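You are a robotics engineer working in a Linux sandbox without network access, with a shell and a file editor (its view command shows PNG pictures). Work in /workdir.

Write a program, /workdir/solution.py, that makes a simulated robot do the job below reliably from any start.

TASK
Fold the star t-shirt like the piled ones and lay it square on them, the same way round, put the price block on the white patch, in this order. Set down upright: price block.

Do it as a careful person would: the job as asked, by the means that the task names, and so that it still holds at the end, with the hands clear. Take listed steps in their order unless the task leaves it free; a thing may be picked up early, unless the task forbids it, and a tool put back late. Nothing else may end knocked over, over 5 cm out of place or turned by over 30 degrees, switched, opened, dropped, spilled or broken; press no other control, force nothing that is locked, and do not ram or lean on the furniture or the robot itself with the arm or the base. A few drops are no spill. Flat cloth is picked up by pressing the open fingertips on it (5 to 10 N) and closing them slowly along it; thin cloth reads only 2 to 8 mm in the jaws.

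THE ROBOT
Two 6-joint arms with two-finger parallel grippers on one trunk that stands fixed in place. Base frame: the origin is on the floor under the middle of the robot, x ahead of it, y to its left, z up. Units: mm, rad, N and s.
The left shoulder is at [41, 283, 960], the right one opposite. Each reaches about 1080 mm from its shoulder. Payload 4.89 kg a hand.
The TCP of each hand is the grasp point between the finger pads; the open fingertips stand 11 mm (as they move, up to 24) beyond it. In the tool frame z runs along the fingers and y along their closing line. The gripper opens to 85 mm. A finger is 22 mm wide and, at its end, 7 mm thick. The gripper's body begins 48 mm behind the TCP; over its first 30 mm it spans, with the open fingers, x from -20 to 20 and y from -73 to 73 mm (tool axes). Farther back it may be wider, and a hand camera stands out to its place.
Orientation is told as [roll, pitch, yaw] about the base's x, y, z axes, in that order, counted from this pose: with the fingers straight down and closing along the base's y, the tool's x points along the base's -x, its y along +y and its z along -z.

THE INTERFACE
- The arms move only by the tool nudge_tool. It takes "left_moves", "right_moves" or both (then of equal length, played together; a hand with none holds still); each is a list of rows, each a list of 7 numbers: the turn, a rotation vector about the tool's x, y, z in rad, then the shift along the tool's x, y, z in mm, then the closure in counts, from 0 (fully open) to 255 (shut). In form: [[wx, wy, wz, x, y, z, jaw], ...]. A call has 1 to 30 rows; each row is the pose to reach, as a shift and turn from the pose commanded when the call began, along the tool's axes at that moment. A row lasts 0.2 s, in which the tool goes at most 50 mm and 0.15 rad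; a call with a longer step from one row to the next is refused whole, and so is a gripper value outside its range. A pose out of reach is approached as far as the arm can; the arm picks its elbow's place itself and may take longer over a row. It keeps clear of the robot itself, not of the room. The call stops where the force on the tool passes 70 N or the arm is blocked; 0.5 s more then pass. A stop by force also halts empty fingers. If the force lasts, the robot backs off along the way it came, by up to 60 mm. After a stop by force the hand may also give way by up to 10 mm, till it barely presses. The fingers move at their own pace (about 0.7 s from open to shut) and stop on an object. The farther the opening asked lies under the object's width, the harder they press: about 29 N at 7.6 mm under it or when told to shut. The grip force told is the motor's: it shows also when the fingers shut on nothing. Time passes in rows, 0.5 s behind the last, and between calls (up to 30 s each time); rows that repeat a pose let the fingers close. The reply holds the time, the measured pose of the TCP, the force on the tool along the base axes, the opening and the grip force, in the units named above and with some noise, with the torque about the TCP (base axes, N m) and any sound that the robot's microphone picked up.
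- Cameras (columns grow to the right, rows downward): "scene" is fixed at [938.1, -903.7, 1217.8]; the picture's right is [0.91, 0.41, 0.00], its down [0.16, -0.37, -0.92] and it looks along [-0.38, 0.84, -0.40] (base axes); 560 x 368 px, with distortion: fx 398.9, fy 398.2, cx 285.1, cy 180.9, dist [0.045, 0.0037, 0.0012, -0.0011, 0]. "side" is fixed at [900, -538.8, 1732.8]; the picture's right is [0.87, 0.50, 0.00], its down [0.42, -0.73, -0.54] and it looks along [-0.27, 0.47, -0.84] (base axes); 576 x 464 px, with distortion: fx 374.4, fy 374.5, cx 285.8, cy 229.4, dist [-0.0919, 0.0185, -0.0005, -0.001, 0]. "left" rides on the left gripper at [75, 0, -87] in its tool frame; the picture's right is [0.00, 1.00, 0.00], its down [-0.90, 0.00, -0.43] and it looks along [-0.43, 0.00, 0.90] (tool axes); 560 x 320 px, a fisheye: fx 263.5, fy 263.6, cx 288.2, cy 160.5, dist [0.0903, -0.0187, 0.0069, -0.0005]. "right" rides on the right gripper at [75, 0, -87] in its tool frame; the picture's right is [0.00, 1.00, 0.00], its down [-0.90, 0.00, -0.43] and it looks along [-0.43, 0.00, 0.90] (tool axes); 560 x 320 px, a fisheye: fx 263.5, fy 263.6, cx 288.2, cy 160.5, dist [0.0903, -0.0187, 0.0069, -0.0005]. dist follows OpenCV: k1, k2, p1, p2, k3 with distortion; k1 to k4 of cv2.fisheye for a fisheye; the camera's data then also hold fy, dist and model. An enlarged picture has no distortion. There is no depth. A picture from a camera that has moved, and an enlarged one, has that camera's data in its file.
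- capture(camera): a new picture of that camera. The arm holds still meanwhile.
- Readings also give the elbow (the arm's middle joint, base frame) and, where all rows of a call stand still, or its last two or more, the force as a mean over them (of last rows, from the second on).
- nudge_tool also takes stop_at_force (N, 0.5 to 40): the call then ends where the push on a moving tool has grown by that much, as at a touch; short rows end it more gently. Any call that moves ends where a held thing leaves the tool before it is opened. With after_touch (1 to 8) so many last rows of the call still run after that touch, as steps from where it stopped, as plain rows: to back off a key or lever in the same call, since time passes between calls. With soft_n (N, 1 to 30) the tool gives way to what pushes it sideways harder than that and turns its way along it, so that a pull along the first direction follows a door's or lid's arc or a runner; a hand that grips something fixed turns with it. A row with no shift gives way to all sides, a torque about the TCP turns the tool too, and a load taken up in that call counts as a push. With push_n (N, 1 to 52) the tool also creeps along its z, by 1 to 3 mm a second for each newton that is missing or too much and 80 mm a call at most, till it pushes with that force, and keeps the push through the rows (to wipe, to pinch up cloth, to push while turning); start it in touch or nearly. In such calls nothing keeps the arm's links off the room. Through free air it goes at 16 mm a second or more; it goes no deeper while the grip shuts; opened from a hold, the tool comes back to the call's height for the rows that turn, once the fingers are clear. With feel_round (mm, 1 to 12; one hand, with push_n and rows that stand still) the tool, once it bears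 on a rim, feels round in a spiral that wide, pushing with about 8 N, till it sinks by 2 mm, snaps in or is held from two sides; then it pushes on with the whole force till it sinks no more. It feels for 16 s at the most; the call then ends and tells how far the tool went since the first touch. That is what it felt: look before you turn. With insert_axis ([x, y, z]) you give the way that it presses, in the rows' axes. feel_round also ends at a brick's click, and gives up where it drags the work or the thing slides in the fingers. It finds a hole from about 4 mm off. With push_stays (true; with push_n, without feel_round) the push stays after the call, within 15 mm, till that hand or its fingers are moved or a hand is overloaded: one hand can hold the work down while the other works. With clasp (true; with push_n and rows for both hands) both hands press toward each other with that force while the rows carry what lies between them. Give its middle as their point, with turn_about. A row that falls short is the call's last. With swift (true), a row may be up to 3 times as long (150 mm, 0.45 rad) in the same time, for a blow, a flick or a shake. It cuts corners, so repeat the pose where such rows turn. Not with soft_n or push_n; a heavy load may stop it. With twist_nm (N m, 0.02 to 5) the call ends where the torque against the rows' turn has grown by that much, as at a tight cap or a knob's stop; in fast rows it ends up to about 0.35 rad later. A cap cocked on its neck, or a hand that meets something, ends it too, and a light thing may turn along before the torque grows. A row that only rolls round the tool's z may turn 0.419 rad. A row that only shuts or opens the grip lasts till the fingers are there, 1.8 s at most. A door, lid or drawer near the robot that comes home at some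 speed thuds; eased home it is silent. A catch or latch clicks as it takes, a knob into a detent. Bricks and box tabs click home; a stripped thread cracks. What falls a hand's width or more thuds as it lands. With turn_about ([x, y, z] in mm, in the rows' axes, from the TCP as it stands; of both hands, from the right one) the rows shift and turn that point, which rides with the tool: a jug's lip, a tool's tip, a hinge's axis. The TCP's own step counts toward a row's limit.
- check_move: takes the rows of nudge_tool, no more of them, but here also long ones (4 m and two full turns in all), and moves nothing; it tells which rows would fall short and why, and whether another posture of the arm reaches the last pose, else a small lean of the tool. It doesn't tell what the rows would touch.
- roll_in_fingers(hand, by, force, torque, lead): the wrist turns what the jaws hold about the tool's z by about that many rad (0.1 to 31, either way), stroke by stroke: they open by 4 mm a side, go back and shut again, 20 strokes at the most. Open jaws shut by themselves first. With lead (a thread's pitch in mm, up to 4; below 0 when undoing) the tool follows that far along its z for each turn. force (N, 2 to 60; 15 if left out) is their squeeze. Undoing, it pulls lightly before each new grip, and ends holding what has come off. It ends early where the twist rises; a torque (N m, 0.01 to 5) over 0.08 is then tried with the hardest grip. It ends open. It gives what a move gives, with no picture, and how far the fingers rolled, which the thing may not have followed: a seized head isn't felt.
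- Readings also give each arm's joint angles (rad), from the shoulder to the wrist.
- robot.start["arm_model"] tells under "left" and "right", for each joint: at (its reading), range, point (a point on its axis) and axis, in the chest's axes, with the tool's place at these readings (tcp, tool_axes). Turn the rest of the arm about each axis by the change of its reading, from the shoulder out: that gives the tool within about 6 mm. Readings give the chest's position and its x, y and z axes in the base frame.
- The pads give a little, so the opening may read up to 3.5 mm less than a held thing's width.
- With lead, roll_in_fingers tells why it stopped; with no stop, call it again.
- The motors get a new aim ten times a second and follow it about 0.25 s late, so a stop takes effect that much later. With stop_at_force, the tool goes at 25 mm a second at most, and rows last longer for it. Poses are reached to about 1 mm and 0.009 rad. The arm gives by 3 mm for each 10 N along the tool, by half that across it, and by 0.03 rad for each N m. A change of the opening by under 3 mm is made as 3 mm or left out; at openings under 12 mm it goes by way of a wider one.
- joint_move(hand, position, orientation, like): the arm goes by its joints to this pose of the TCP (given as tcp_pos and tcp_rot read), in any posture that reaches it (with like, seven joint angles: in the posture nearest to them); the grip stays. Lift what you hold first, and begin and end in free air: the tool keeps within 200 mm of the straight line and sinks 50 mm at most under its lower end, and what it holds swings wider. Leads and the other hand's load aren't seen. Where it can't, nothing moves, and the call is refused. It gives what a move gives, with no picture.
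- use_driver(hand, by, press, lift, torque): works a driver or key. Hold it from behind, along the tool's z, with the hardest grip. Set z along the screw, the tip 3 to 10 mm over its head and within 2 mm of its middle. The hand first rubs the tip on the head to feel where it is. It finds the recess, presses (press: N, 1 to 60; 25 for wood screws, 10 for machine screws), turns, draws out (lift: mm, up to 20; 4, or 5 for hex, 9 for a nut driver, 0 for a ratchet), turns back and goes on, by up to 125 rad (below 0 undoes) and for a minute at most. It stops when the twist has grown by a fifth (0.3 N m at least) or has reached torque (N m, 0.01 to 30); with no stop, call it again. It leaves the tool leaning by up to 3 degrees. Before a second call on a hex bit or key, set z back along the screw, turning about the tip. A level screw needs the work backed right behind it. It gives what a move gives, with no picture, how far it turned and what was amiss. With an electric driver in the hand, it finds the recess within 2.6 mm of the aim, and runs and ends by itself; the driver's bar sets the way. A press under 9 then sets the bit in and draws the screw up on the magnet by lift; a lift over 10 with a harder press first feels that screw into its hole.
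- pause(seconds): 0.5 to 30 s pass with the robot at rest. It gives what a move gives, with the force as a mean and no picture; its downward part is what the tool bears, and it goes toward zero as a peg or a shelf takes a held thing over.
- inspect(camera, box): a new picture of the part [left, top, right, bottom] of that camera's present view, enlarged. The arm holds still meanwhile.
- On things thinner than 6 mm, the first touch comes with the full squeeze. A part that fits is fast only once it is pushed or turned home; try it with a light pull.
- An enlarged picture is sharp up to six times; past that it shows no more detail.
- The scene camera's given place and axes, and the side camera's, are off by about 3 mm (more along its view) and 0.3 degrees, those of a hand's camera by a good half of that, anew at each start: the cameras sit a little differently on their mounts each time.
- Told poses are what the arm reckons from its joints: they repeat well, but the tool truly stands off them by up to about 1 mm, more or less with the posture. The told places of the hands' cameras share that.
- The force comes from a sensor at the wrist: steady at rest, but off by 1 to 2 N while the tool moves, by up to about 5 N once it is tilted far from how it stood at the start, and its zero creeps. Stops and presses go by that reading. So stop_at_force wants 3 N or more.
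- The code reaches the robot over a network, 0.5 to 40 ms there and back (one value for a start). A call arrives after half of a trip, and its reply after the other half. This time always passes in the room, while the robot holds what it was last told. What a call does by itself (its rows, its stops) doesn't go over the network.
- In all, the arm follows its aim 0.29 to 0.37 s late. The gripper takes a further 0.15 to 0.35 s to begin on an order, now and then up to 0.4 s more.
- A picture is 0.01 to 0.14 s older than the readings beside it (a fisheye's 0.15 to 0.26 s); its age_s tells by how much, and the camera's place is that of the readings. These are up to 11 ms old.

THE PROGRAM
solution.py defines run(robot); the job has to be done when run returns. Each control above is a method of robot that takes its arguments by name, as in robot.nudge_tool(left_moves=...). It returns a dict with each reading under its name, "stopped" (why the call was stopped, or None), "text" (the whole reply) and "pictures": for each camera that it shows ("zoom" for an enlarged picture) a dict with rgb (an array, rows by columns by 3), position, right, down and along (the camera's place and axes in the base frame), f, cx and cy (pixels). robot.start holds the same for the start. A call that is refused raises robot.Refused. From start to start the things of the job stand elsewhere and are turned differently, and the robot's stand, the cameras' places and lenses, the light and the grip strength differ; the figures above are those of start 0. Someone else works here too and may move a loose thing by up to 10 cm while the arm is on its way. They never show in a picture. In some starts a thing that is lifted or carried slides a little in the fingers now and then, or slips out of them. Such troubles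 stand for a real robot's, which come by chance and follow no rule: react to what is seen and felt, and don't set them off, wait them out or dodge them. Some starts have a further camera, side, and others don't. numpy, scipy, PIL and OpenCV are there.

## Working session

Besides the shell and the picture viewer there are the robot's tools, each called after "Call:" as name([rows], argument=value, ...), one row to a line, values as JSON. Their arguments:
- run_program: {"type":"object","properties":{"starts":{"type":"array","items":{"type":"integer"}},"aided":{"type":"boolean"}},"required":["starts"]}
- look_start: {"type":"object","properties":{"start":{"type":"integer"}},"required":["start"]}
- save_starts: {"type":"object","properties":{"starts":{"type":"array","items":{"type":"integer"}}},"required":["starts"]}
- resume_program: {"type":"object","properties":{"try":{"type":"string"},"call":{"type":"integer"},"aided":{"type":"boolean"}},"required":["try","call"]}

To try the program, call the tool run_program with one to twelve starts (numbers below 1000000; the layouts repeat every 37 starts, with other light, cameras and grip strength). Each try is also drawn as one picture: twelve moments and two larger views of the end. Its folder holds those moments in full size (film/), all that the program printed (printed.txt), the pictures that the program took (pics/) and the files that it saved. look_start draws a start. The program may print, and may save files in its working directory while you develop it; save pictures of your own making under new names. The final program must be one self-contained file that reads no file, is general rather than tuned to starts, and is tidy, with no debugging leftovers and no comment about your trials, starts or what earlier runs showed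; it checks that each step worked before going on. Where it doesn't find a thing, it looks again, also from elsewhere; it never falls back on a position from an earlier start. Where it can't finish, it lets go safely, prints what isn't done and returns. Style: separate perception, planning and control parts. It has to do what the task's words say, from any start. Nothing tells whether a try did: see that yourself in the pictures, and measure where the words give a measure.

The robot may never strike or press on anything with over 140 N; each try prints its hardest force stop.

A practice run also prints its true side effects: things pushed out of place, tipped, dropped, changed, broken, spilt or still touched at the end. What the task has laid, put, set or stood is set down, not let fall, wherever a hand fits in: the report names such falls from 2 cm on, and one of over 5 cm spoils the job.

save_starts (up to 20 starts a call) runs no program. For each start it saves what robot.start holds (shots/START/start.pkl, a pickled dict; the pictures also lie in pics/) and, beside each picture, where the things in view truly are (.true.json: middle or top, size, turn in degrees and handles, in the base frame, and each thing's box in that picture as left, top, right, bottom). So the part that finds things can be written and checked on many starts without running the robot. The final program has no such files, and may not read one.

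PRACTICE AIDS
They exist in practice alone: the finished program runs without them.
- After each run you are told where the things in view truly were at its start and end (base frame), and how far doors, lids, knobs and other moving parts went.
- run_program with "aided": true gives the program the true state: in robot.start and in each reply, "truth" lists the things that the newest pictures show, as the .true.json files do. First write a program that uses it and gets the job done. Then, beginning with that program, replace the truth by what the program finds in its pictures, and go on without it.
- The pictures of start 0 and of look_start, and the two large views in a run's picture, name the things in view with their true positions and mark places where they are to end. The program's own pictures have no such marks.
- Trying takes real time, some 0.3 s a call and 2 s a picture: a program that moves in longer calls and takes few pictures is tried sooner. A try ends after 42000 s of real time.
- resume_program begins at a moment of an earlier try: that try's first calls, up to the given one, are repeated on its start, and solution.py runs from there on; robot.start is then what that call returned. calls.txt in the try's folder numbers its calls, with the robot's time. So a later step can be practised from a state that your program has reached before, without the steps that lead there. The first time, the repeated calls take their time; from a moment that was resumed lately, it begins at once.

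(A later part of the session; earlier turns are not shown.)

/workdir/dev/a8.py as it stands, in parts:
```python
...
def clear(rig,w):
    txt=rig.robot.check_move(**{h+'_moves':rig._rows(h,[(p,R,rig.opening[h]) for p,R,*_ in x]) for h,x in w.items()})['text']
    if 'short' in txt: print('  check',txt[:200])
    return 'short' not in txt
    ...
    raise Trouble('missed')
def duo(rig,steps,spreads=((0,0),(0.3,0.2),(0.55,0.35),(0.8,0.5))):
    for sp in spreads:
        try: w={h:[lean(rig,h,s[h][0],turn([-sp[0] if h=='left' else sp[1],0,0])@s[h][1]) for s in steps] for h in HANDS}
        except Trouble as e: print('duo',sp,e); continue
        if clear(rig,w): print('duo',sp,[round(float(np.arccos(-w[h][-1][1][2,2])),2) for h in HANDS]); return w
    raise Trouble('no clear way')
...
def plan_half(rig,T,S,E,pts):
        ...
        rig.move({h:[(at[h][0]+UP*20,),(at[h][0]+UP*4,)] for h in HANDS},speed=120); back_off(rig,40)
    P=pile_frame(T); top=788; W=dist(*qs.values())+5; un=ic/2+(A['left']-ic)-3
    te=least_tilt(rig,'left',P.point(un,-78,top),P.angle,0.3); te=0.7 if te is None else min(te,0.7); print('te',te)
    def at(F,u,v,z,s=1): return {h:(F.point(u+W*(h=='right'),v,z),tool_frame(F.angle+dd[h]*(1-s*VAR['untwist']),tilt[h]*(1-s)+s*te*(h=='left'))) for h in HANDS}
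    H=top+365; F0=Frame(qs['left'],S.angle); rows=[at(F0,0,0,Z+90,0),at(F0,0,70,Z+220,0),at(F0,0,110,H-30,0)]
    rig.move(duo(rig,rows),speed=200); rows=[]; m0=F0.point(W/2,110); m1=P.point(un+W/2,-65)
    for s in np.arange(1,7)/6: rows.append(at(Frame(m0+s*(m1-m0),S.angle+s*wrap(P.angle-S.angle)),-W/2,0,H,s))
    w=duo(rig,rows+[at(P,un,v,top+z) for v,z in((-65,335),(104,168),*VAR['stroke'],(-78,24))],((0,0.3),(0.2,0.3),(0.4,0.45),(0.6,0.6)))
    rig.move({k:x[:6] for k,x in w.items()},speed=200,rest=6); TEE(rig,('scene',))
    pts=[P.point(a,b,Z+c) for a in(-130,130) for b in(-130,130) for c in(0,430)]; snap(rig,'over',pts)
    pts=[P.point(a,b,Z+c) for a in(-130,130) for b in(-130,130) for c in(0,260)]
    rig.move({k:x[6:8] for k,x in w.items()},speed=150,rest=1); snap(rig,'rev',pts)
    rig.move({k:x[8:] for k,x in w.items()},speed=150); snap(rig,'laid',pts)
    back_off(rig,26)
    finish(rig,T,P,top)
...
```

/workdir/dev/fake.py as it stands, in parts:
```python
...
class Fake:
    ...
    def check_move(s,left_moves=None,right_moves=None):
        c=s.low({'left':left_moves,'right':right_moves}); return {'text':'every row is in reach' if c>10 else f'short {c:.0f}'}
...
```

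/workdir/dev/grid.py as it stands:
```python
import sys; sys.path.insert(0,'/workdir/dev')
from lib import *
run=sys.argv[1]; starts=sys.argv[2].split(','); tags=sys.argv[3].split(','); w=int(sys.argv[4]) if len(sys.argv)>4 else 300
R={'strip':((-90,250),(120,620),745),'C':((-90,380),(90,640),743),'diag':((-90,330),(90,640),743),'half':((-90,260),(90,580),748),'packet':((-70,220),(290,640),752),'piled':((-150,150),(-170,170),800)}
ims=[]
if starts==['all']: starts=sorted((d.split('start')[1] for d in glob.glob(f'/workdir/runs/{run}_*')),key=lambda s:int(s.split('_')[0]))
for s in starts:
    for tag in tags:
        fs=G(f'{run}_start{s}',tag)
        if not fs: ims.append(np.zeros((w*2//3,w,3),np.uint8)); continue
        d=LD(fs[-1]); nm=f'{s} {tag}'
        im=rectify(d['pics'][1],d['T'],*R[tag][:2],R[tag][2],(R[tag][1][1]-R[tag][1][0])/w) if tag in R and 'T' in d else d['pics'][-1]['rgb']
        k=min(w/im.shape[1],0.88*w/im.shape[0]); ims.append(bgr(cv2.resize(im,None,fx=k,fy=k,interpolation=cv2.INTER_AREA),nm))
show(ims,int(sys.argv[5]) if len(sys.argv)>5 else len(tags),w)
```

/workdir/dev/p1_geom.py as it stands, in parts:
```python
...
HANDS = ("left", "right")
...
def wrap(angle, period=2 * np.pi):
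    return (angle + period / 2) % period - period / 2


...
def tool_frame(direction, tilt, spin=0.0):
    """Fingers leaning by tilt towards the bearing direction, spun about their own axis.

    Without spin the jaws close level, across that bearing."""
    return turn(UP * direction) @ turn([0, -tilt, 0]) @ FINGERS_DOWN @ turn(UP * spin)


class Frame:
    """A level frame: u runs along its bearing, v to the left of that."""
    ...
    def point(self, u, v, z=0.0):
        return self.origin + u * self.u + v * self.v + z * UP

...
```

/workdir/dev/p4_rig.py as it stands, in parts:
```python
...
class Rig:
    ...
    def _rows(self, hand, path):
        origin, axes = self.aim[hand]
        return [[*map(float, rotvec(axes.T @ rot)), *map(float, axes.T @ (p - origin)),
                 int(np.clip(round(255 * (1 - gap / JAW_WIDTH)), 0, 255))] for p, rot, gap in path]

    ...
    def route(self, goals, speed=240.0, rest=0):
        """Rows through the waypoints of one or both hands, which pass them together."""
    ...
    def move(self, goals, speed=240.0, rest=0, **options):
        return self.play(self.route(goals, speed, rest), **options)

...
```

```bash
cd /workdir; tail -22 tmp/fake/x_start2932/log.txt | cut -c1-200 | head -14; grep -B2 -A2 "t=80.4\|t=125.7" tmp/fake/x_start3226/log.txt tmp/fake/x_start3113/log.txt | cut -c1-260
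```

```text
   truth [[494, 160, 741], [494, -158, 741], [789, 223, 741], [789, -221, 741]] [np.float64(894.0), np.float64(1.0), np.float64(741.0)] 1
PINCH gaps 2.5 2.5 [[-259.0, -178.0], [59.0, -178.0], [-322.0, 117.0], [122.0, 117.0]]
te 0.7
duo (0, 0) [0.3, 0.0]
   t=116.2 r=2 n=11 l:[687, 106, 1146] F[0.0, 0.0, 0.0] gap 2.5/0.0 r:[687, -78, 1147] F[0.0, 0.0, 0.0] gap 2.5/0.0  
  check short -77
  check short -62
  check short -33
  check short -2
Traceback (most recent call last):
  File "solution.py", line 519, in run
    try: work(Rig(robot))
         ~~~~^^^^^^^^^^^^
  File "solution.py", line 780, in work
tmp/fake/x_start3226/log.txt-duo (0, 0) [0.0, 0.05]
tmp/fake/x_start3226/log.txt-   t=77.5 r=1 n=13 l:[914, 43, 1018] F[0.0, 0.0, 0.0] gap 2.5/0.0 r:[626, 40, 1019] F[0.0, 0.0, 0.0] gap 2.5/0.1  
tmp/fake/x_start3226/log.txt:   t=80.4 r=1 n=12 l:[920, 300, 784] F[0.0, 0.0, 0.0] gap 2.5/0.0 r:[625, 299, 784] F[0.0, 0.0, 0.0] gap 2.5/0.1  
tmp/fake/x_start3226/log.txt-   t=82.7 r=1 n=9 l:[920, 300, 918] F[0.0, 0.0, 0.0] gap 21.999999999999996/0.0 r:[624, 297, 918] F[0.0, 0.0, 0.0] gap 21.999999999999996/0.1  
tmp/fake/x_start3226/log.txt-   t=85.4 r=1 n=11 l:[740, 195, 1182] F[0.0, 0.0, 0.0] gap 85.0/0.0 r:[594, -160, 981] F[0.0, 0.0, 0.0] gap 85.0/0.1  
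--
tmp/fake/x_start3113/log.txt-   truth [[652, 285, 741], [652, -33, 741], [947, 348, 741], [947, -96, 741]] [np.float64(1052.0), np.float64(126.0), np.float64(741.0)] 1
tmp/fake/x_start3113/log.txt-   t=123.2 r=3 n=10 l:[772, -104, 974] F[0.0, 0.0, 0.0] gap 2.5/0.0 r:[958, -116, 978] F[0.0, 0.0, 0.0] gap 2.5/0.0  
tmp/fake/x_start3113/log.txt:   t=125.7 r=3 n=10 l:[768, -286, 830] F[0.0, 0.0, 0.0] gap 2.5/0.0 r:[960, -297, 835] F[0.0, 0.0, 0.0] gap 2.5/0.0  
tmp/fake/x_start3113/log.txt-   t=128.0 r=3 n=9 l:[747, -286, 956] F[0.0, 0.0, 0.0] gap 26.000000000000004/0.0 r:[958, -307, 967] F[0.0, 0.0, 0.0] gap 26.000000000000004/0.0  
tmp/fake/x_start3113/log.txt-   t=131.9 r=3 n=17 r:[835, -209, 1096] F[0.0, 0.0, 0.0] gap 85.0/0.0 l:[645, 441, 981] F[0.0, 0.0, 0.0] gap 85.0/0.0  
```

```bash
cd /workdir/dev; python3 - <<'E'
s=open('a8.py').read()
s=s.replace('''    txt=rig.robot.check_move(**{h+'_moves':rig._rows(h,[(p,R,rig.opening[h]) for p,R,*_ in x]) for h,x in w.items()})['text']
''','''    paths=rig.route(w); n=len(next(iter(paths.values()))); ks=np.linspace(n-1,0,min(n,30)).round().astype(int)[::-1]
    txt=rig.robot.check_move(**{h+'_moves':rig._rows(h,[x[k] for k in ks]) for h,x in paths.items()})['text']
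''')
s=s.replace('''def duo(rig,steps,spreads=((0,0),(0.3,0.2),(0.55,0.35),(0.8,0.5))):
    for sp in spreads:
''','''def duo(rig,steps_,spreads=((0,0),(0.3,0.2),(0.55,0.35),(0.8,0.5))):
    for sp in spreads:
        steps=steps_(sp[2]) if len(sp)>2 else steps_
''')
a=s.index("    def at(F,u,v,z,s=1): return {h:(F.point(u+W*(h=='right')"); b=s.index("    rig.move({k:x[:6]")
s=s[:a]+'''    def at(F,u,v,z,s=1,te=0): return {h:(F.point(u+W*(h=='right'),v,z),tool_frame(F.angle+dd[h]*(1-s*VAR['untwist']),tilt[h]*(1-s)+s*te*(h=='left'))) for h in HANDS}
    H=top+365; F0=Frame(qs['left'],S.angle); rows=[at(F0,0,0,Z+90,0),at(F0,0,70,Z+220,0),at(F0,0,110,H-30,0)]
    rig.move(duo(rig,rows),speed=200); m0=F0.point(W/2,110); m1=P.point(un+W/2,-65)
    def steps(te): return [at(Frame(m0+s*(m1-m0),S.angle+s*wrap(P.angle-S.angle)),-W/2,0,H,s,te) for s in np.arange(1,7)/6]+[at(P,un,v,top+z,1,te) for v,z in((-65,335),(104,168),*VAR['stroke'],(-78,24))]
    w=duo(rig,steps,((0,0.3,te),(0.2,0.3,0.3),(0.35,0.3,0.15),(0.55,0.4,0),(0.8,0.5,0)))
'''+s[b:]
open('a8.py','w').write(s)
E
./build.sh p1_geom.py p2_cam.py p3_top.py p5_hang.py p4_rig.py d_dev.py h.py h2.py a8.py; cd ..; python3 dev/fake.py 2888 2932 2977 3001 3045 3094 3113 3158 3207 3226 3272 3319; grep -h "^duo" tmp/fake/x_start{2888,2932,2977,3001,3045,3094,3113,3158,3207,3226,3272,3319}/log.txt | paste - - - 
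```

```text
built
2888 t 153.5 bad 1 [(80.6, 'near', 0)] 
2932 t 153.5 bad 0 [] 
2977 t 154.7 bad 1 [(81.4, 'near', 7)] 
3001 t 152.3 bad 0 [] 
3045 t 153.9 bad 0 [] 
3094 t 153.7 bad 0 [] 
3113 t 152.7 bad 1 [(125.7, 'near', -9)] 
3158 t 152.5 bad 0 [] 
3207 t 153.1 bad 0 [] 
3226 t 152.5 bad 1 [(80.4, 'near', -13)] 
3272 t 153.9 bad 0 [] 
3319 t 152.3 bad 0 [] 
duo (0, 0) [0.0, 0.0]	duo (0, 0) [0.3, 0.25]	duo (0, 0.3, np.float64(0.45)) [0.45, 0.3]
duo (0, 0) [0.0, 0.0]	duo (0, 0) [0.3, 0.0]	duo (0.2, 0.3, 0.3) [0.46, 0.3]
duo (0, 0) [0.0, 0.0]	duo (0, 0) [0.3, 0.25]	duo (0, 0.3, np.float64(0.3)) [0.3, 0.3]
duo (0, 0) [0.15, 0.0]	duo (0, 0) [0.32, 0.25]	duo (0, 0.3, 0.7) unreachable left [ 783. -342. 1153.]
duo (0.2, 0.3, 0.3) [0.74, 0.3]	duo (0, 0) [0.0, 0.0]	duo (0, 0) [0.3, 0.05]
duo (0, 0.3, np.float64(0.3)) [0.3, 0.3]	duo (0, 0) [0.0, 0.0]	duo (0, 0) [0.3, 0.05]
duo (0, 0.3, np.float64(0.3)) [0.3, 0.3]	duo (0, 0) [0.1, 0.0]	duo (0, 0) [0.3, 0.4]
duo (0, 0.3, np.float64(0.7)) [0.7, 0.3]	duo (0.3, 0.2) [0.31, 0.2]	duo (0, 0) [0.3, 0.45]
duo (0, 0.3, np.float64(0.55)) [0.55, 0.31]	duo (0, 0) [0.0, 0.0]	duo (0, 0) [0.3, 0.2]
duo (0.2, 0.3, 0.3) [0.41, 0.3]	duo (0, 0) [0.0, 0.05]	duo (0, 0) [0.3, 0.35]
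duo (0, 0.3, np.float64(0.3)) [0.3, 0.3]	duo (0, 0) [0.0, 0.0]	duo (0, 0) [0.3, 0.1]
duo (0.2, 0.3, 0.3) [0.34, 0.3]	duo (0, 0) [0.15, 0.0]	duo (0, 0) [0.32, 0.3]
duo (0.2, 0.3, 0.3) [0.65, 0.3]		
```

Call:
run_program(starts=[2888,2932,2977,3001,3045,3094,3113,3158,3207,3226,3272,3319], aided=true)

```text
start 2888: the program ran to its end; ended at 188 s after 118 calls; force stops 0; side effects: none; picture: runs/017_start2888/film.png
truly, at the start (base frame, mm): blue star t-shirt middle [855.0, 419.0, 778.0], its own corners (two of the hem, then the upper outer ends) [[791.0, 395.0, 746.0], [843.0, 414.0, 745.0], [914.0, 341.0, 745.0], [771.0, 475.0, 749.0]], the middle of its top edge [940.0, 446.0, 745.0], 21% lying open; price block middle [712.0, -428.0, 755.0], turned 123.0 degrees; white patch top [654.0, -197.0, 748.0], turned -92.0 degrees; black stall board middle [792.0, -203.0, 744.0], turned -92.0 degrees; folded blue t-shirt middle [826.0, -209.0, 779.0], turned -91.0 degrees; folded blue t-shirt middle [836.0, -207.0, 758.0], turned -94.0 degrees; white tub middle [850.0, 414.0, 780.0], turned -70.0 degrees
truly, at the end (base frame, mm): blue star t-shirt middle [819.0, -227.0, 807.0], its own corners (two of the hem, then the upper outer ends) [[889.0, -282.0, 791.0], [900.0, -276.0, 792.0], [842.0, -237.0, 822.0], [845.0, -244.0, 792.0]], the middle of its top edge [940.0, -201.0, 797.0], 26% lying open; price block middle [653.0, -198.0, 763.0], turned 90.0 degrees; white patch top [654.0, -197.0, 748.0], turned -92.0 degrees; white tub middle [851.0, 415.0, 780.0], turned -70.0 degrees; folded blue t-shirt middle [826.0, -209.0, 779.0], turned -91.0 degrees; black stall board middle [792.0, -203.0, 744.0], turned -92.0 degrees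; folded blue t-shirt middle [836.0, -207.0, 758.0], turned -94.0 degrees

start 2932: the program ran to its end; ended at 161 s after 99 calls; force stops 0; side effects: none; picture: runs/017_start2932/film.png
truly, at the start (base frame, mm): blue star t-shirt middle [674.0, 296.0, 778.0], its own corners (two of the hem, then the upper outer ends) [[607.0, 311.0, 746.0], [662.0, 299.0, 745.0], [681.0, 199.0, 745.0], [634.0, 389.0, 749.0]], the middle of its top edge [760.0, 273.0, 745.0], 21% lying open; price block middle [586.0, -537.0, 755.0], turned 58.0 degrees; white patch top [558.0, -324.0, 748.0], turned -92.0 degrees; white tub middle [667.0, 295.0, 780.0], turned -103.0 degrees; folded blue t-shirt middle [730.0, -335.0, 779.0], turned -91.0 degrees; folded blue t-shirt middle [740.0, -332.0, 758.0], turned -93.0 degrees; black stall board middle [695.0, -329.0, 744.0], turned -92.0 degrees
truly, at the end (base frame, mm): blue star t-shirt middle [763.0, 265.0, 760.0], its own corners (two of the hem, then the upper outer ends) [[919.0, 248.0, 742.0], [805.0, 216.0, 741.0], [511.0, 267.0, 754.0], [847.0, 251.0, 741.0]], the middle of its top edge [753.0, 310.0, 756.0], 29% lying open; price block middle [586.0, -537.0, 755.0], turned 58.0 degrees; white patch top [558.0, -324.0, 748.0], turned -92.0 degrees; folded blue t-shirt middle [730.0, -335.0, 779.0], turned -91.0 degrees; black stall board middle [695.0, -329.0, 744.0], turned -92.0 degrees; folded blue t-shirt middle [740.0, -332.0, 758.0], turned -93.0 degrees

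start 2977: the program ran to its end; ended at 170 s after 105 calls; force stops 0; side effects: none; picture: runs/017_start2977/film.png
truly, at the start (base frame, mm): blue star t-shirt middle [829.0, 508.0, 778.0], its own corners (two of the hem, then the upper outer ends) [[760.0, 501.0, 746.0], [816.0, 506.0, 745.0], [866.0, 417.0, 745.0], [762.0, 584.0, 749.0]], the middle of its top edge [918.0, 512.0, 745.0], 21% lying open; price block middle [689.0, -299.0, 755.0], turned 116.0 degrees; white patch top [605.0, -115.0, 748.0], turned -94.0 degrees; folded blue t-shirt middle [777.0, -131.0, 779.0], turned -92.0 degrees; black stall board middle [742.0, -124.0, 744.0], turned -94.0 degrees; folded blue t-shirt middle [787.0, -130.0, 758.0], turned -95.0 degrees; white tub middle [823.0, 504.0, 780.0], turned -84.0 degrees
truly, at the end (base frame, mm): blue star t-shirt middle [771.0, -144.0, 805.0], its own corners (two of the hem, then the upper outer ends) [[865.0, -153.0, 791.0], [841.0, -196.0, 796.0], [798.0, -123.0, 814.0], [795.0, -170.0, 797.0]], the middle of its top edge [884.0, -143.0, 802.0], 26% lying open; price block middle [745.0, -353.0, 755.0], turned 141.0 degrees; white patch top [605.0, -115.0, 748.0], turned -94.0 degrees; white tub middle [821.0, 507.0, 780.0], turned -84.0 degrees; folded blue t-shirt middle [777.0, -131.0, 779.0], turned -92.0 degrees; black stall board middle [742.0, -124.0, 744.0], turned -94.0 degrees; folded blue t-shirt middle [787.0, -130.0, 758.0], turned -95.0 degrees

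start 3001: the program ran to its end; ended at 189 s after 118 calls; force stops 0; side effects: stall board was pushed out of place; picture: runs/017_start3001/film.png
truly, at the start (base frame, mm): blue star t-shirt middle [850.0, 315.0, 778.0], its own corners (two of the hem, then the upper outer ends) [[789.0, 283.0, 746.0], [839.0, 309.0, 745.0], [919.0, 246.0, 745.0], [759.0, 360.0, 749.0]], the middle of its top edge [930.0, 353.0, 745.0], 20% lying open; price block middle [784.0, -497.0, 755.0], turned 84.0 degrees; white patch top [699.0, -272.0, 748.0], turned -89.0 degrees; white tub middle [846.0, 309.0, 780.0], turned -62.0 degrees
truly, at the end (base frame, mm): blue star t-shirt middle [878.0, -210.0, 806.0], its own corners (two of the hem, then the upper outer ends) [[911.0, -271.0, 801.0], [943.0, -281.0, 792.0], [918.0, -191.0, 801.0], [885.0, -247.0, 797.0]], the middle of its top edge [997.0, -215.0, 794.0], 24% lying open; price block middle [698.0, -271.0, 755.0], turned 90.0 degrees; white patch top [744.0, -129.0, 748.0], turned -111.0 degrees; white tub middle [847.0, 311.0, 780.0], turned -62.0 degrees; folded blue t-shirt middle [903.0, -194.0, 779.0], turned -109.0 degrees; black stall board middle [872.0, -177.0, 744.0], turned -111.0 degrees; folded blue t-shirt middle [912.0, -192.0, 758.0], turned -112.0 degrees

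start 3045: the program ran to its end; ended at 135 s after 89 calls; force stops 0; side effects: fair tee is still touched; picture: runs/017_start3045/film.png
truly, at the start (base frame, mm): blue star t-shirt middle [785.0, 418.0, 778.0], its own corners (two of the hem, then the upper outer ends) [[716.0, 420.0, 746.0], [772.0, 418.0, 745.0], [809.0, 323.0, 745.0], [730.0, 502.0, 749.0]], the middle of its top edge [874.0, 409.0, 745.0], 21% lying open; price block middle [631.0, -388.0, 755.0], turned 78.0 degrees; white patch top [562.0, -170.0, 748.0], turned -90.0 degrees; folded blue t-shirt middle [734.0, -175.0, 779.0], turned -89.0 degrees; folded blue t-shirt middle [744.0, -171.0, 758.0], turned -91.0 degrees; black stall board middle [699.0, -170.0, 744.0], turned -90.0 degrees; white tub middle [779.0, 415.0, 780.0], turned -92.0 degrees
truly, at the end (base frame, mm): blue star t-shirt middle [719.0, 113.0, 1094.0], its own corners (two of the hem, then the upper outer ends) [[707.0, 53.0, 860.0], [685.0, 72.0, 1026.0], [704.0, 139.0, 1326.0], [729.0, 110.0, 894.0]], the middle of its top edge [775.0, 55.0, 1143.0], 10% lying open; price block middle [631.0, -388.0, 755.0], turned 78.0 degrees; white patch top [562.0, -170.0, 748.0], turned -90.0 degrees; folded blue t-shirt middle [734.0, -175.0, 779.0], turned -89.0 degrees; folded blue t-shirt middle [744.0, -171.0, 758.0], turned -91.0 degrees; black stall board middle [699.0, -170.0, 744.0], turned -90.0 degrees

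start 3094: the program ran to its end; ended at 199 s after 118 calls; force stops 0; side effects: none; picture: runs/017_start3094/film.png
truly, at the start (base frame, mm): blue star t-shirt middle [758.0, 439.0, 778.0], its own corners (two of the hem, then the upper outer ends) [[690.0, 440.0, 746.0], [746.0, 438.0, 745.0], [784.0, 344.0, 745.0], [701.0, 522.0, 749.0]], the middle of its top edge [847.0, 432.0, 745.0], 21% lying open; price block middle [626.0, -395.0, 755.0], turned 108.0 degrees; white patch top [558.0, -173.0, 748.0], turned -91.0 degrees; folded blue t-shirt middle [730.0, -180.0, 779.0], turned -89.0 degrees; white tub middle [752.0, 436.0, 780.0], turned -91.0 degrees; black stall board middle [696.0, -175.0, 744.0], turned -91.0 degrees; folded blue t-shirt middle [740.0, -177.0, 758.0], turned -92.0 degrees
truly, at the end (base frame, mm): blue star t-shirt middle [720.0, -197.0, 803.0], its own corners (two of the hem, then the upper outer ends) [[821.0, -223.0, 794.0], [821.0, -272.0, 792.0], [752.0, -257.0, 797.0], [726.0, -194.0, 795.0]], the middle of its top edge [824.0, -145.0, 804.0], 28% lying open; price block middle [557.0, -174.0, 763.0], turned 89.0 degrees; white patch top [558.0, -173.0, 748.0], turned -91.0 degrees; white tub middle [750.0, 437.0, 780.0], turned -91.0 degrees; folded blue t-shirt middle [730.0, -180.0, 779.0], turned -89.0 degrees; black stall board middle [696.0, -175.0, 744.0], turned -91.0 degrees; folded blue t-shirt middle [740.0, -177.0, 758.0], turned -92.0 degrees

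start 3113: the program ran to its end; ended at 174 s after 106 calls; force stops 0; side effects: none; picture: runs/017_start3113/film.png
truly, at the start (base frame, mm): blue star t-shirt middle [823.0, 370.0, 778.0], its own corners (two of the hem, then the upper outer ends) [[756.0, 386.0, 746.0], [811.0, 372.0, 745.0], [828.0, 272.0, 745.0], [785.0, 463.0, 749.0]], the middle of its top edge [908.0, 344.0, 745.0], 21% lying open; price block middle [764.0, -429.0, 755.0], turned 62.0 degrees; white patch top [705.0, -199.0, 748.0], turned -92.0 degrees; white tub middle [816.0, 368.0, 780.0], turned -104.0 degrees; folded blue t-shirt middle [877.0, -210.0, 779.0], turned -91.0 degrees; black stall board middle [842.0, -204.0, 744.0], turned -92.0 degrees
truly, at the end (base frame, mm): blue star t-shirt middle [858.0, -226.0, 808.0], its own corners (two of the hem, then the upper outer ends) [[952.0, -273.0, 791.0], [957.0, -276.0, 793.0], [891.0, -273.0, 822.0], [855.0, -236.0, 793.0]], the middle of its top edge [956.0, -188.0, 804.0], 23% lying open; price block middle [704.0, -202.0, 763.0], turned 90.0 degrees; white patch top [705.0, -199.0, 748.0], turned -92.0 degrees; white tub middle [817.0, 368.0, 780.0], turned -104.0 degrees; folded blue t-shirt middle [877.0, -210.0, 779.0], turned -91.0 degrees; black stall board middle [842.0, -204.0, 744.0], turned -92.0 degrees; folded blue t-shirt middle [887.0, -207.0, 758.0], turned -93.0 degrees

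start 3158: the program ran to its end; ended at 182 s after 118 calls; force stops 0; side effects: none; picture: runs/017_start3158/film.png
truly, at the start (base frame, mm): blue star t-shirt middle [830.0, 491.0, 778.0], its own corners (two of the hem, then the upper outer ends) [[764.0, 471.0, 746.0], [818.0, 487.0, 745.0], [884.0, 409.0, 745.0], [750.0, 553.0, 749.0]], the middle of its top edge [916.0, 512.0, 745.0], 21% lying open; price block middle [772.0, -360.0, 755.0], turned 99.0 degrees; white patch top [712.0, -170.0, 748.0], turned -90.0 degrees; white tub middle [825.0, 486.0, 780.0], turned -73.0 degrees
truly, at the end (base frame, mm): blue star t-shirt middle [858.0, -184.0, 805.0], its own corners (two of the hem, then the upper outer ends) [[928.0, -231.0, 791.0], [952.0, -231.0, 791.0], [902.0, -160.0, 801.0], [864.0, -226.0, 796.0]], the middle of its top edge [975.0, -151.0, 794.0], 26% lying open; price block middle [711.0, -207.0, 763.0], turned 90.0 degrees; white patch top [712.0, -170.0, 748.0], turned -90.0 degrees; white tub middle [824.0, 487.0, 780.0], turned -73.0 degrees; folded blue t-shirt middle [884.0, -175.0, 779.0], turned -89.0 degrees; black stall board middle [849.0, -170.0, 744.0], turned -90.0 degrees; folded blue t-shirt middle [894.0, -171.0, 758.0], turned -91.0 degrees

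start 3207: the program ran to its end; ended at 139 s after 89 calls; force stops 0; side effects: fair tee is still touched; picture: runs/017_start3207/film.png
truly, at the start (base frame, mm): blue star t-shirt middle [787.0, 305.0, 778.0], its own corners (two of the hem, then the upper outer ends) [[719.0, 316.0, 746.0], [775.0, 307.0, 745.0], [800.0, 208.0, 745.0], [742.0, 395.0, 749.0]], the middle of its top edge [874.0, 286.0, 745.0], 21% lying open; price block middle [764.0, -478.0, 755.0], turned 77.0 degrees; white patch top [654.0, -236.0, 748.0], turned -93.0 degrees; white tub middle [780.0, 303.0, 780.0], turned -99.0 degrees; black stall board middle [792.0, -242.0, 744.0], turned -93.0 degrees; folded blue t-shirt middle [826.0, -248.0, 779.0], turned -91.0 degrees; folded blue t-shirt middle [836.0, -247.0, 758.0], turned -94.0 degrees
truly, at the end (base frame, mm): blue star t-shirt middle [761.0, 54.0, 1093.0], its own corners (two of the hem, then the upper outer ends) [[760.0, -5.0, 863.0], [685.0, 18.0, 1032.0], [732.0, 72.0, 1303.0], [724.0, 69.0, 900.0]], the middle of its top edge [837.0, 85.0, 1135.0], 9% lying open; price block middle [764.0, -478.0, 755.0], turned 77.0 degrees; white patch top [654.0, -236.0, 748.0], turned -93.0 degrees; folded blue t-shirt middle [826.0, -248.0, 779.0], turned -91.0 degrees; black stall board middle [792.0, -242.0, 744.0], turned -93.0 degrees; folded blue t-shirt middle [836.0, -247.0, 758.0], turned -94.0 degrees

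start 3226: the program ran to its end; ended at 169 s after 105 calls; force stops 0; side effects: none; picture: runs/017_start3226/film.png
truly, at the start (base frame, mm): blue star t-shirt middle [743.0, 419.0, 778.0], its own corners (two of the hem, then the upper outer ends) [[674.0, 416.0, 746.0], [730.0, 418.0, 745.0], [774.0, 326.0, 745.0], [682.0, 499.0, 749.0]], the middle of its top edge [832.0, 417.0, 745.0], 21% lying open; price block middle [723.0, -347.0, 755.0], turned 93.0 degrees; white patch top [654.0, -140.0, 748.0], turned -89.0 degrees; white tub middle [737.0, 415.0, 780.0], turned -88.0 degrees; folded blue t-shirt middle [826.0, -141.0, 779.0], turned -88.0 degrees; black stall board middle [791.0, -137.0, 744.0], turned -89.0 degrees; folded blue t-shirt middle [837.0, -136.0, 758.0], turned -90.0 degrees
truly, at the end (base frame, mm): blue star t-shirt middle [827.0, -156.0, 806.0], its own corners (two of the hem, then the upper outer ends) [[928.0, -173.0, 791.0], [890.0, -238.0, 796.0], [860.0, -149.0, 806.0], [837.0, -171.0, 797.0]], the middle of its top edge [937.0, -141.0, 798.0], 27% lying open; price block middle [653.0, -140.0, 763.0], turned 90.0 degrees; white patch top [654.0, -140.0, 748.0], turned -89.0 degrees; white tub middle [737.0, 414.0, 780.0], turned -88.0 degrees; folded blue t-shirt middle [826.0, -141.0, 779.0], turned -88.0 degrees; black stall board middle [791.0, -137.0, 744.0], turned -89.0 degrees; folded blue t-shirt middle [837.0, -136.0, 758.0], turned -90.0 degrees; jar lid middle [871.0, -105.0, 550.0], turned 90.0 degrees; jar lid middle [871.0, -187.0, 550.0], turned 90.0 degrees

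start 3272: the program ran to its end; ended at 170 s after 105 calls; force stops 0; side effects: none; picture: runs/017_start3272/film.png
truly, at the start (base frame, mm): blue star t-shirt middle [779.0, 353.0, 778.0], its own corners (two of the hem, then the upper outer ends) [[716.0, 327.0, 746.0], [768.0, 348.0, 745.0], [841.0, 277.0, 745.0], [694.0, 406.0, 749.0]], the middle of its top edge [864.0, 383.0, 745.0], 21% lying open; price block middle [695.0, -414.0, 755.0], turned 97.0 degrees; white patch top [606.0, -222.0, 748.0], turned -85.0 degrees; folded blue t-shirt middle [778.0, -214.0, 779.0], turned -84.0 degrees; black stall board middle [743.0, -212.0, 744.0], turned -85.0 degrees; folded blue t-shirt middle [790.0, -205.0, 758.0], turned -87.0 degrees; white tub middle [775.0, 348.0, 780.0], turned -68.0 degrees
truly, at the end (base frame, mm): blue star t-shirt middle [780.0, -227.0, 806.0], its own corners (two of the hem, then the upper outer ends) [[880.0, -243.0, 792.0], [863.0, -301.0, 793.0], [801.0, -234.0, 821.0], [789.0, -238.0, 790.0]], the middle of its top edge [885.0, -194.0, 805.0], 26% lying open; price block middle [605.0, -222.0, 763.0], turned 90.0 degrees; white patch top [606.0, -222.0, 748.0], turned -85.0 degrees; white tub middle [775.0, 348.0, 780.0], turned -68.0 degrees; folded blue t-shirt middle [778.0, -214.0, 779.0], turned -84.0 degrees; black stall board middle [743.0, -212.0, 744.0], turned -85.0 degrees; folded blue t-shirt middle [790.0, -205.0, 758.0], turned -87.0 degrees

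start 3319: the program ran to its end; ended at 173 s after 106 calls; force stops 0; side effects: none; picture: runs/017_start3319/film.png
truly, at the start (base frame, mm): blue star t-shirt middle [858.0, 350.0, 778.0], its own corners (two of the hem, then the upper outer ends) [[795.0, 325.0, 746.0], [847.0, 345.0, 745.0], [919.0, 273.0, 745.0], [774.0, 404.0, 749.0]], the middle of its top edge [943.0, 378.0, 745.0], 21% lying open; price block middle [792.0, -475.0, 755.0], turned 105.0 degrees; white patch top [709.0, -247.0, 748.0], turned -89.0 degrees; white tub middle [854.0, 344.0, 780.0], turned -68.0 degrees; black stall board middle [846.0, -245.0, 744.0], turned -89.0 degrees; folded blue t-shirt middle [881.0, -250.0, 779.0], turned -88.0 degrees; folded blue t-shirt middle [891.0, -245.0, 758.0], turned -91.0 degrees
truly, at the end (base frame, mm): blue star t-shirt middle [885.0, -258.0, 806.0], its own corners (two of the hem, then the upper outer ends) [[998.0, -231.0, 789.0], [960.0, -315.0, 791.0], [884.0, -317.0, 799.0], [923.0, -268.0, 798.0]], the middle of its top edge [992.0, -254.0, 805.0], 27% lying open; price block middle [707.0, -247.0, 763.0], turned 90.0 degrees; white patch top [709.0, -247.0, 748.0], turned -89.0 degrees; white tub middle [853.0, 344.0, 780.0], turned -68.0 degrees; folded blue t-shirt middle [881.0, -250.0, 779.0], turned -88.0 degrees; black stall board middle [846.0, -245.0, 744.0], turned -89.0 degrees; folded blue t-shirt middle [891.0, -245.0, 758.0], turned -91.0 degrees
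```

```bash
cd /workdir; for d in runs/017_*; do echo "== $d"; grep -h "drops\|obl\|TARGET\|^fit\|PINCH\|^piled \[\[-\|Trouble:\|Error\|check\|^duo" $d/log.txt | cut -c1-170 | grep -v "^duo (0, 0)"; done
```

```text
== runs/017_start2888
{'obl': 0.48, 'a': -26, 'span': 41, 'untwist': 0, 'stroke': ((60, 110), (-20, 55))}
TARGET 3 3 [-1.5, -0.5, -3.0] 260.07
TARGET 1 1 [6.5, -3.0, 6.0] 440.27
fit 0.99 0.7 [73.1, 234.6] -138.14 [[-177.0, -82.3], [-359.3, -167.4], [-107.5, -252.0], [-115.5, 229.1], [-12.7, -5.3]]
PINCH gaps 2.7 3.6 [[-28.2, 133.2], [-60.0, -118.4], [-89.9, -126.9], [-126.9, 174.5]]
PINCH gaps 3.9 3.6 [[-21.6, 132.9], [-58.4, -125.2], [-84.8, -109.9], [-121.2, 188.2]]
duo (0, 0.3, np.float64(0.4)) [0.4, 0.3]
piled [[-128.3, 17.8], [-110.5, -84.9], [77.9, -105.7], [115.9, 65.0]] [([826.0, -209.0, 779.0], -91.0), ([836.0, -207.0, 758.0], -94.0)] [826.0, -209.0, 0.0]
== runs/017_start2932
{'obl': 0.48, 'a': -26, 'span': 41, 'untwist': 0.7, 'stroke': ((60, 110), (-20, 55))}
TARGET 3 3 [-1.9, -2.3, -6.0] 287.11
TARGET 2 1 [-8.9, -9.6, -4.0] 432.06
fit 0.59 0.63 [46.4, 259.0] -148.37 [[10.3, 16.0], [-108.5, -245.6], [-343.7, -188.8], [-132.9, 202.9], [-206.0, -34.0]]
TARGET 3 0 [4.9, 0.9, -10.0] 443.65
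fit 0.55 0.59 [129.8, 221.3] -136.32 [[46.4, 15.6], [-112.9, -251.2], [-340.5, -198.5], [-72.3, 163.5], [-178.0, -66.0]]
TARGET 3 0 [-0.9, 3.0, -4.0] 440.44
fit 0.72 0.5 [250.1, 169.1] -117.93 [[41.6, 24.2], [-111.1, -249.2], [-376.0, -210.7], [-9.5, 50.3], [-184.6, -131.9]]
TARGET 0 0 [-13.9, 4.0, 20.0] 448.45
AttributeError: 'NoneType' object has no attribute 'origin'
== runs/017_start2977
{'obl': 0.75, 'a': -28, 'span': 46, 'untwist': 0.7, 'stroke': ((60, 110), (-20, 55))}
TARGET 3 3 [-0.8, -2.6, -7.0] 293.44
TARGET 1 1 [9.5, -4.0, 5.0] 438.4
fit 1.0 0.74 [53.5, 233.4] -137.11 [[-192.7, -73.0], [-382.5, -146.5], [-104.3, -243.8], [-115.5, 232.0], [-12.2, 2.3]]
PINCH gaps 3.2 4.1 [[-23.0, 124.3], [-70.9, -120.7], [-80.9, -139.7], [-119.0, 163.3]]
duo (0, 0.3, np.float64(0.3)) [0.3, 0.3]
piled [[-115.2, -82.1], [78.7, -105.3], [104.9, 60.7], [-102.1, 58.5]] [([777.0, -131.0, 779.0], -92.0), ([787.0, -130.0, 758.0], -95.0)] [777.0, -131.0, 0.0]
== runs/017_start3001
{'obl': 0.48, 'a': -26, 'span': 41, 'untwist': 0, 'stroke': ((76, 150), (-50, 40))}
TARGET 3 3 [1.2, 0.4, -4.0] 267.65
TARGET 1 1 [6.6, -13.9, 5.0] 440.18
fit 1.0 0.71 [73.5, 233.7] -137.53 [[-174.8, -79.1], [-365.6, -164.7], [-109.3, -247.5], [-120.7, 234.7], [-15.5, 0.2]]
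PINCH gaps 2.8 3.1 [[-27.7, 143.7], [-54.4, -117.1], [-95.6, -145.3], [-130.5, 171.9]]
PINCH gaps 3.1 3.6 [[-32.0, 148.2], [-56.9, -118.5], [-91.0, -135.3], [-136.0, 182.7]]
duo (0, 0.3, 0.7) unreachable left [ 779. -342. 1153.]
duo (0.2, 0.3, 0.3) [0.69, 0.3]
piled [[-120.9, 42.4], [-107.9, -91.5], [75.8, -102.1], [107.3, 59.5]] [([871.0, -272.0, 779.0], -87.0), ([882.0, -267.0, 758.0], -90.0)] [871.0, -272.0, 0.0]
== runs/017_start3045
{'obl': 0.48, 'a': -26, 'span': 41, 'untwist': 0.7, 'stroke': ((76, 150), (-50, 40))}
TARGET 3 3 [-8.4, -11.8, -3.0] 255.04
TARGET 2 1 [4.9, -17.0, -6.0] 440.91
fit 0.64 0.42 [8.7, 260.1] 210.23 [[-20.1, -29.9], [-105.4, -255.7], [-374.1, -176.6], [-172.1, 227.7], [-250.9, -8.8]]
TARGET 0 0 [0.3, 0.5, 5.0] 451.68
fit 0.75 0.87 [84.8, 514.2] 132.42 [[-424.0, 120.4], [-148.7, 104.5], [-42.6, -175.3], [-113.6, 237.7], [-9.4, -1.1]]
TARGET 0 0 [2.3, -1.0, 5.0] 461.7
fit 0.79 0.89 [84.3, 514.1] 132.14 [[-429.2, 119.0], [-151.7, 105.3], [-43.5, -176.0], [-115.1, 238.1], [-9.0, -0.9]]
TARGET 0 0 [4.4, -0.4, 3.0] 461.8
<run_path>.Trouble: no pinch frame
== runs/017_start3094
{'obl': 0.75, 'a': -28, 'span': 46, 'untwist': 0.7, 'stroke': ((76, 150), (-50, 40))}
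TARGET 3 3 [-4.0, -2.2, -4.0] 287.12
TARGET 1 1 [4.4, -9.8, 5.0] 450.21
fit 1.0 0.67 [64.8, 237.9] -139.73 [[-138.1, -91.5], [-364.0, -166.3], [-108.0, -249.4], [-107.2, 229.6], [-12.7, -3.8]]
PINCH gaps 3.2 3.2 [[-36.8, 150.9], [-56.8, -105.3], [-103.2, -114.7], [-124.7, 201.5]]
PINCH gaps 3.6 5.1 [[-32.5, 160.1], [-50.1, -95.8], [-101.4, -107.5], [-122.4, 211.8]]
duo (0, 0.3, np.float64(0.3)) [0.3, 0.3]
piled [[-114.9, 62.0], [-96.9, -109.3], [105.6, -79.9], [96.5, 82.3]] [([730.0, -180.0, 779.0], -89.0), ([740.0, -177.0, 758.0], -92.0)] [730.0, -180.0, 0.0]
== runs/017_start3113
{'obl': 0.48, 'a': -26, 'span': 41, 'untwist': 0, 'stroke': ((60, 110), (-20, 55))}
TARGET 3 3 [-2.7, 3.0, -1.0] 256.86
TARGET 1 1 [-5.7, -1.4, 8.0] 440.2
fit 1.0 0.71 [76.5, 244.8] -140.71 [[-135.5, -92.2], [-352.1, -172.1], [-103.2, -245.3], [-110.4, 232.2], [-8.2, -1.3]]
  check left hand would fall short: row 5, 6, 7 (row 5: the arm would meet the other arm; short by 32.0 mm and 0.035 rad; another posture of the arm reaches the last pose
duo (0.3, 0.2) [0.31, 0.2]
PINCH gaps 3.2 4.4 [[-34.7, 137.7], [-49.0, -119.2], [-106.1, -97.8], [-122.9, 162.7]]
duo (0, 0.3, np.float64(0.65)) [0.65, 0.3]
piled [[-119.7, 39.9], [-112.6, -80.0], [86.5, -84.5], [87.7, 76.5]] [([877.0, -210.0, 779.0], -91.0), ([887.0, -207.0, 758.0], -93.0)] [877.0, -210.0, 0.0]
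== runs/017_start3158
{'obl': 0.48, 'a': -26, 'span': 41, 'untwist': 0.7, 'stroke': ((60, 110), (-20, 55))}
TARGET 3 3 [-0.1, -0.3, -7.0] 286.77
TARGET 1 1 [-2.9, -1.6, 6.0] 449.95
fit 1.0 0.83 [57.6, 246.2] -141.04 [[-111.3, -98.8], [-351.4, -168.3], [-110.3, -242.4], [-120.3, 235.1], [-14.4, 0.3]]
PINCH gaps 2.4 2.8 [[-21.1, 133.0], [-64.0, -134.4], [-87.9, -147.6], [-122.5, 177.1]]
PINCH gaps 4.4 2.4 [[-25.3, 150.9], [-64.3, -126.7], [-83.3, -127.4], [-126.9, 195.3]]
duo (0, 0.3, np.float64(0.55)) [0.55, 0.31]
piled [[-112.8, 72.0], [-111.5, -86.1], [67.2, -101.2], [105.3, 73.2]] [([884.0, -175.0, 779.0], -89.0), ([894.0, -171.0, 758.0], -91.0)] [884.0, -175.0, 0.0]
== runs/017_start3207
{'obl': 0.75, 'a': -28, 'span': 46, 'untwist': 0.7, 'stroke': ((60, 110), (-20, 55))}
TARGET 3 3 [-3.9, -1.9, -3.0] 284.83
TARGET 2 1 [-12.1, -15.8, 0.0] 428.08
fit 0.65 0.66 [52.6, 260.1] -148.66 [[38.6, 41.0], [-107.9, -251.4], [-326.7, -189.6], [-151.5, 209.5], [-210.1, -34.7]]
TARGET 0 0 [1.5, 2.4, 7.0] 445.76
fit 0.47 0.93 [-12.3, 346.4] -189.3 [[-328.0, 181.8], [-109.3, -8.4], [-195.4, -280.9], [-7.5, 69.1], [-69.4, -184.2]]
TARGET 0 0 [0.5, 1.9, 2.0] 457.06
fit 0.34 0.93 [42.8, 451.7] 151.11 [[-389.3, 173.1], [-109.1, 73.1], [-91.8, -210.9], [-50.5, 184.2], [-15.4, -74.0]]
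TARGET 0 0 [-1.7, 2.2, 5.0] 456.56
<run_path>.Trouble: no pinch frame
== runs/017_start3226
{'obl': 0.48, 'a': -26, 'span': 41, 'untwist': 0, 'stroke': ((76, 150), (-50, 40))}
TARGET 3 3 [-2.5, -7.7, -3.0] 254.1
TARGET 1 1 [-15.5, -6.9, 7.0] 439.6
fit 1.0 0.77 [73.2, 262.5] -145.22 [[-108.4, -93.3], [-311.3, -187.4], [-109.4, -247.3], [-115.2, 231.6], [-15.2, -4.7]]
PINCH gaps 2.3 4.8 [[-13.4, 127.5], [-72.8, -115.9], [-82.6, -137.9], [-129.8, 173.7]]
duo (0, 0.3, np.float64(0.3)) [0.3, 0.3]
piled [[-91.1, 56.2], [-110.9, -81.2], [106.0, -87.8], [121.2, 61.8]] [([826.0, -141.0, 779.0], -88.0), ([837.0, -136.0, 758.0], -90.0)] [826.0, -141.0, 0.0]
== runs/017_start3272
{'obl': 0.48, 'a': -26, 'span': 41, 'untwist': 0.7, 'stroke': ((76, 150), (-50, 40))}
TARGET 3 3 [-1.1, -5.5, -5.0] 255.05
TARGET 1 1 [10.8, -5.6, 8.0] 439.43
fit 1.0 0.72 [68.5, 249.7] -141.02 [[-136.6, -91.8], [-340.1, -171.6], [-106.4, -243.6], [-120.8, 229.8], [-13.5, 1.5]]
PINCH gaps 1.9 4.5 [[-16.4, 134.7], [-60.7, -117.5], [-89.7, -117.3], [-121.5, 170.9]]
duo (0, 0.3, np.float64(0.4)) [0.4, 0.3]
piled [[-107.4, 49.5], [-109.1, -81.0], [93.9, -92.3], [119.2, 62.9]] [([778.0, -214.0, 779.0], -84.0), ([790.0, -205.0, 758.0], -87.0)] [778.0, -214.0, 0.0]
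== runs/017_start3319
{'obl': 0.75, 'a': -28, 'span': 46, 'untwist': 0.7, 'stroke': ((76, 150), (-50, 40))}
TARGET 3 3 [3.5, -1.3, -2.0] 262.04
TARGET 1 1 [2.7, -5.5, 10.0] 431.91
fit 0.93 0.68 [88.8, 265.6] -144.3 [[-109.7, -94.1], [-297.8, -188.0], [-109.1, -242.3], [-115.2, 232.5], [-13.4, 0.5]]
  check left hand would fall short: row 7 (row 7: the arm would meet the other arm; short by 28.0 mm and 0.07 rad; another posture of the arm reaches the last pose)
duo (0.3, 0.2) [0.32, 0.2]
PINCH gaps 4.4 5.2 [[-15.7, 145.4], [-52.4, -109.1], [-98.5, -134.8], [-118.3, 159.7]]
duo (0, 0.3, 0.7) [1.09, 0.31]
piled [[-85.0, 58.0], [-103.0, -84.5], [101.2, -82.6], [120.6, 71.8]] [([881.0, -250.0, 779.0], -88.0), ([891.0, -245.0, 758.0], -91.0)] [881.0, -250.0, 0.0]
```

```bash
cd /workdir; python3 dev/grid.py 017 all piled 330 4
```

```text
(no output)
```

View /workdir/tmp/s.jpg

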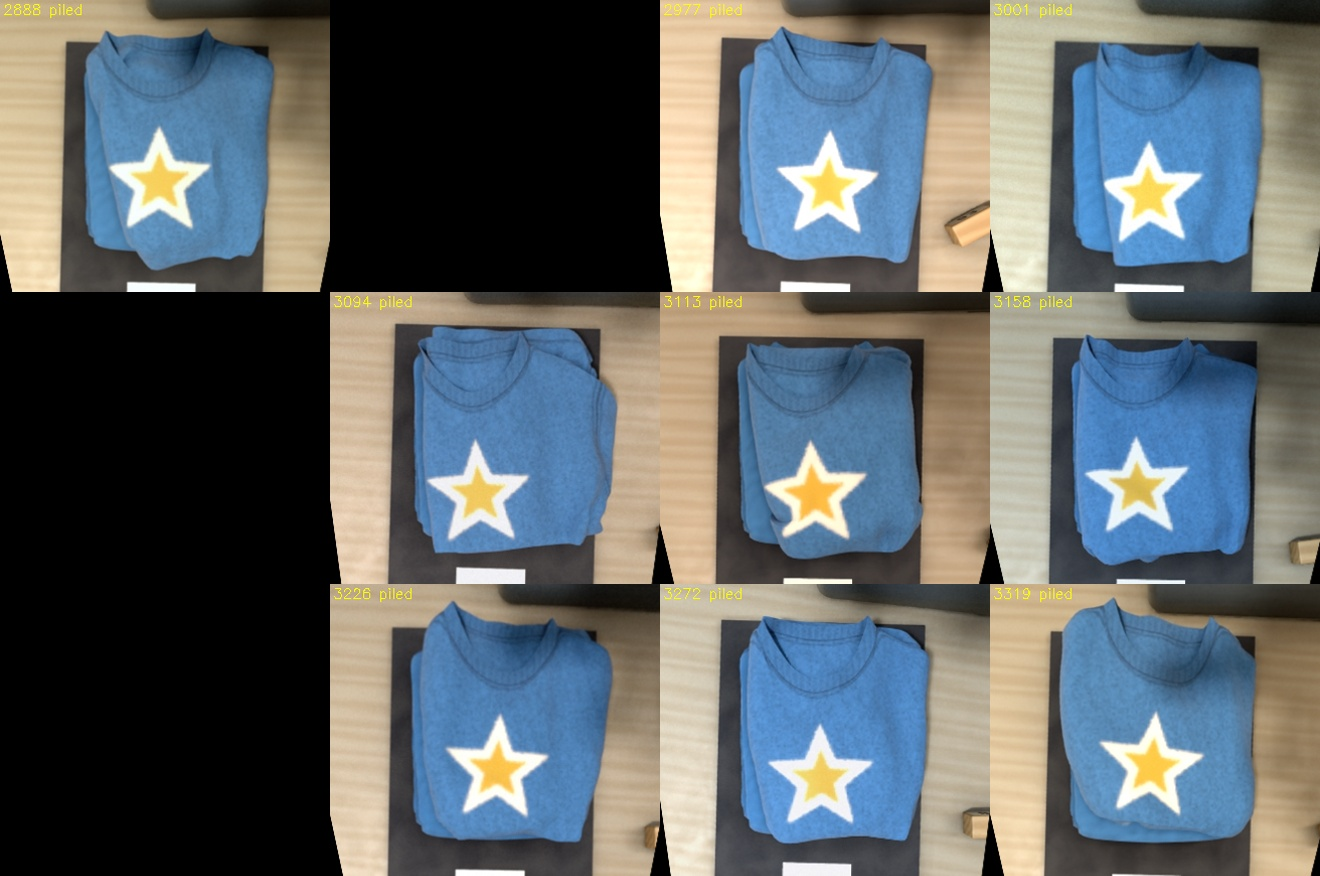

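```bash
cd /workdir; python3 dev/grid.py 017 2977,3113,3226,3272,3319 half,over,rev,laid 340
```

```text
(no output)
```

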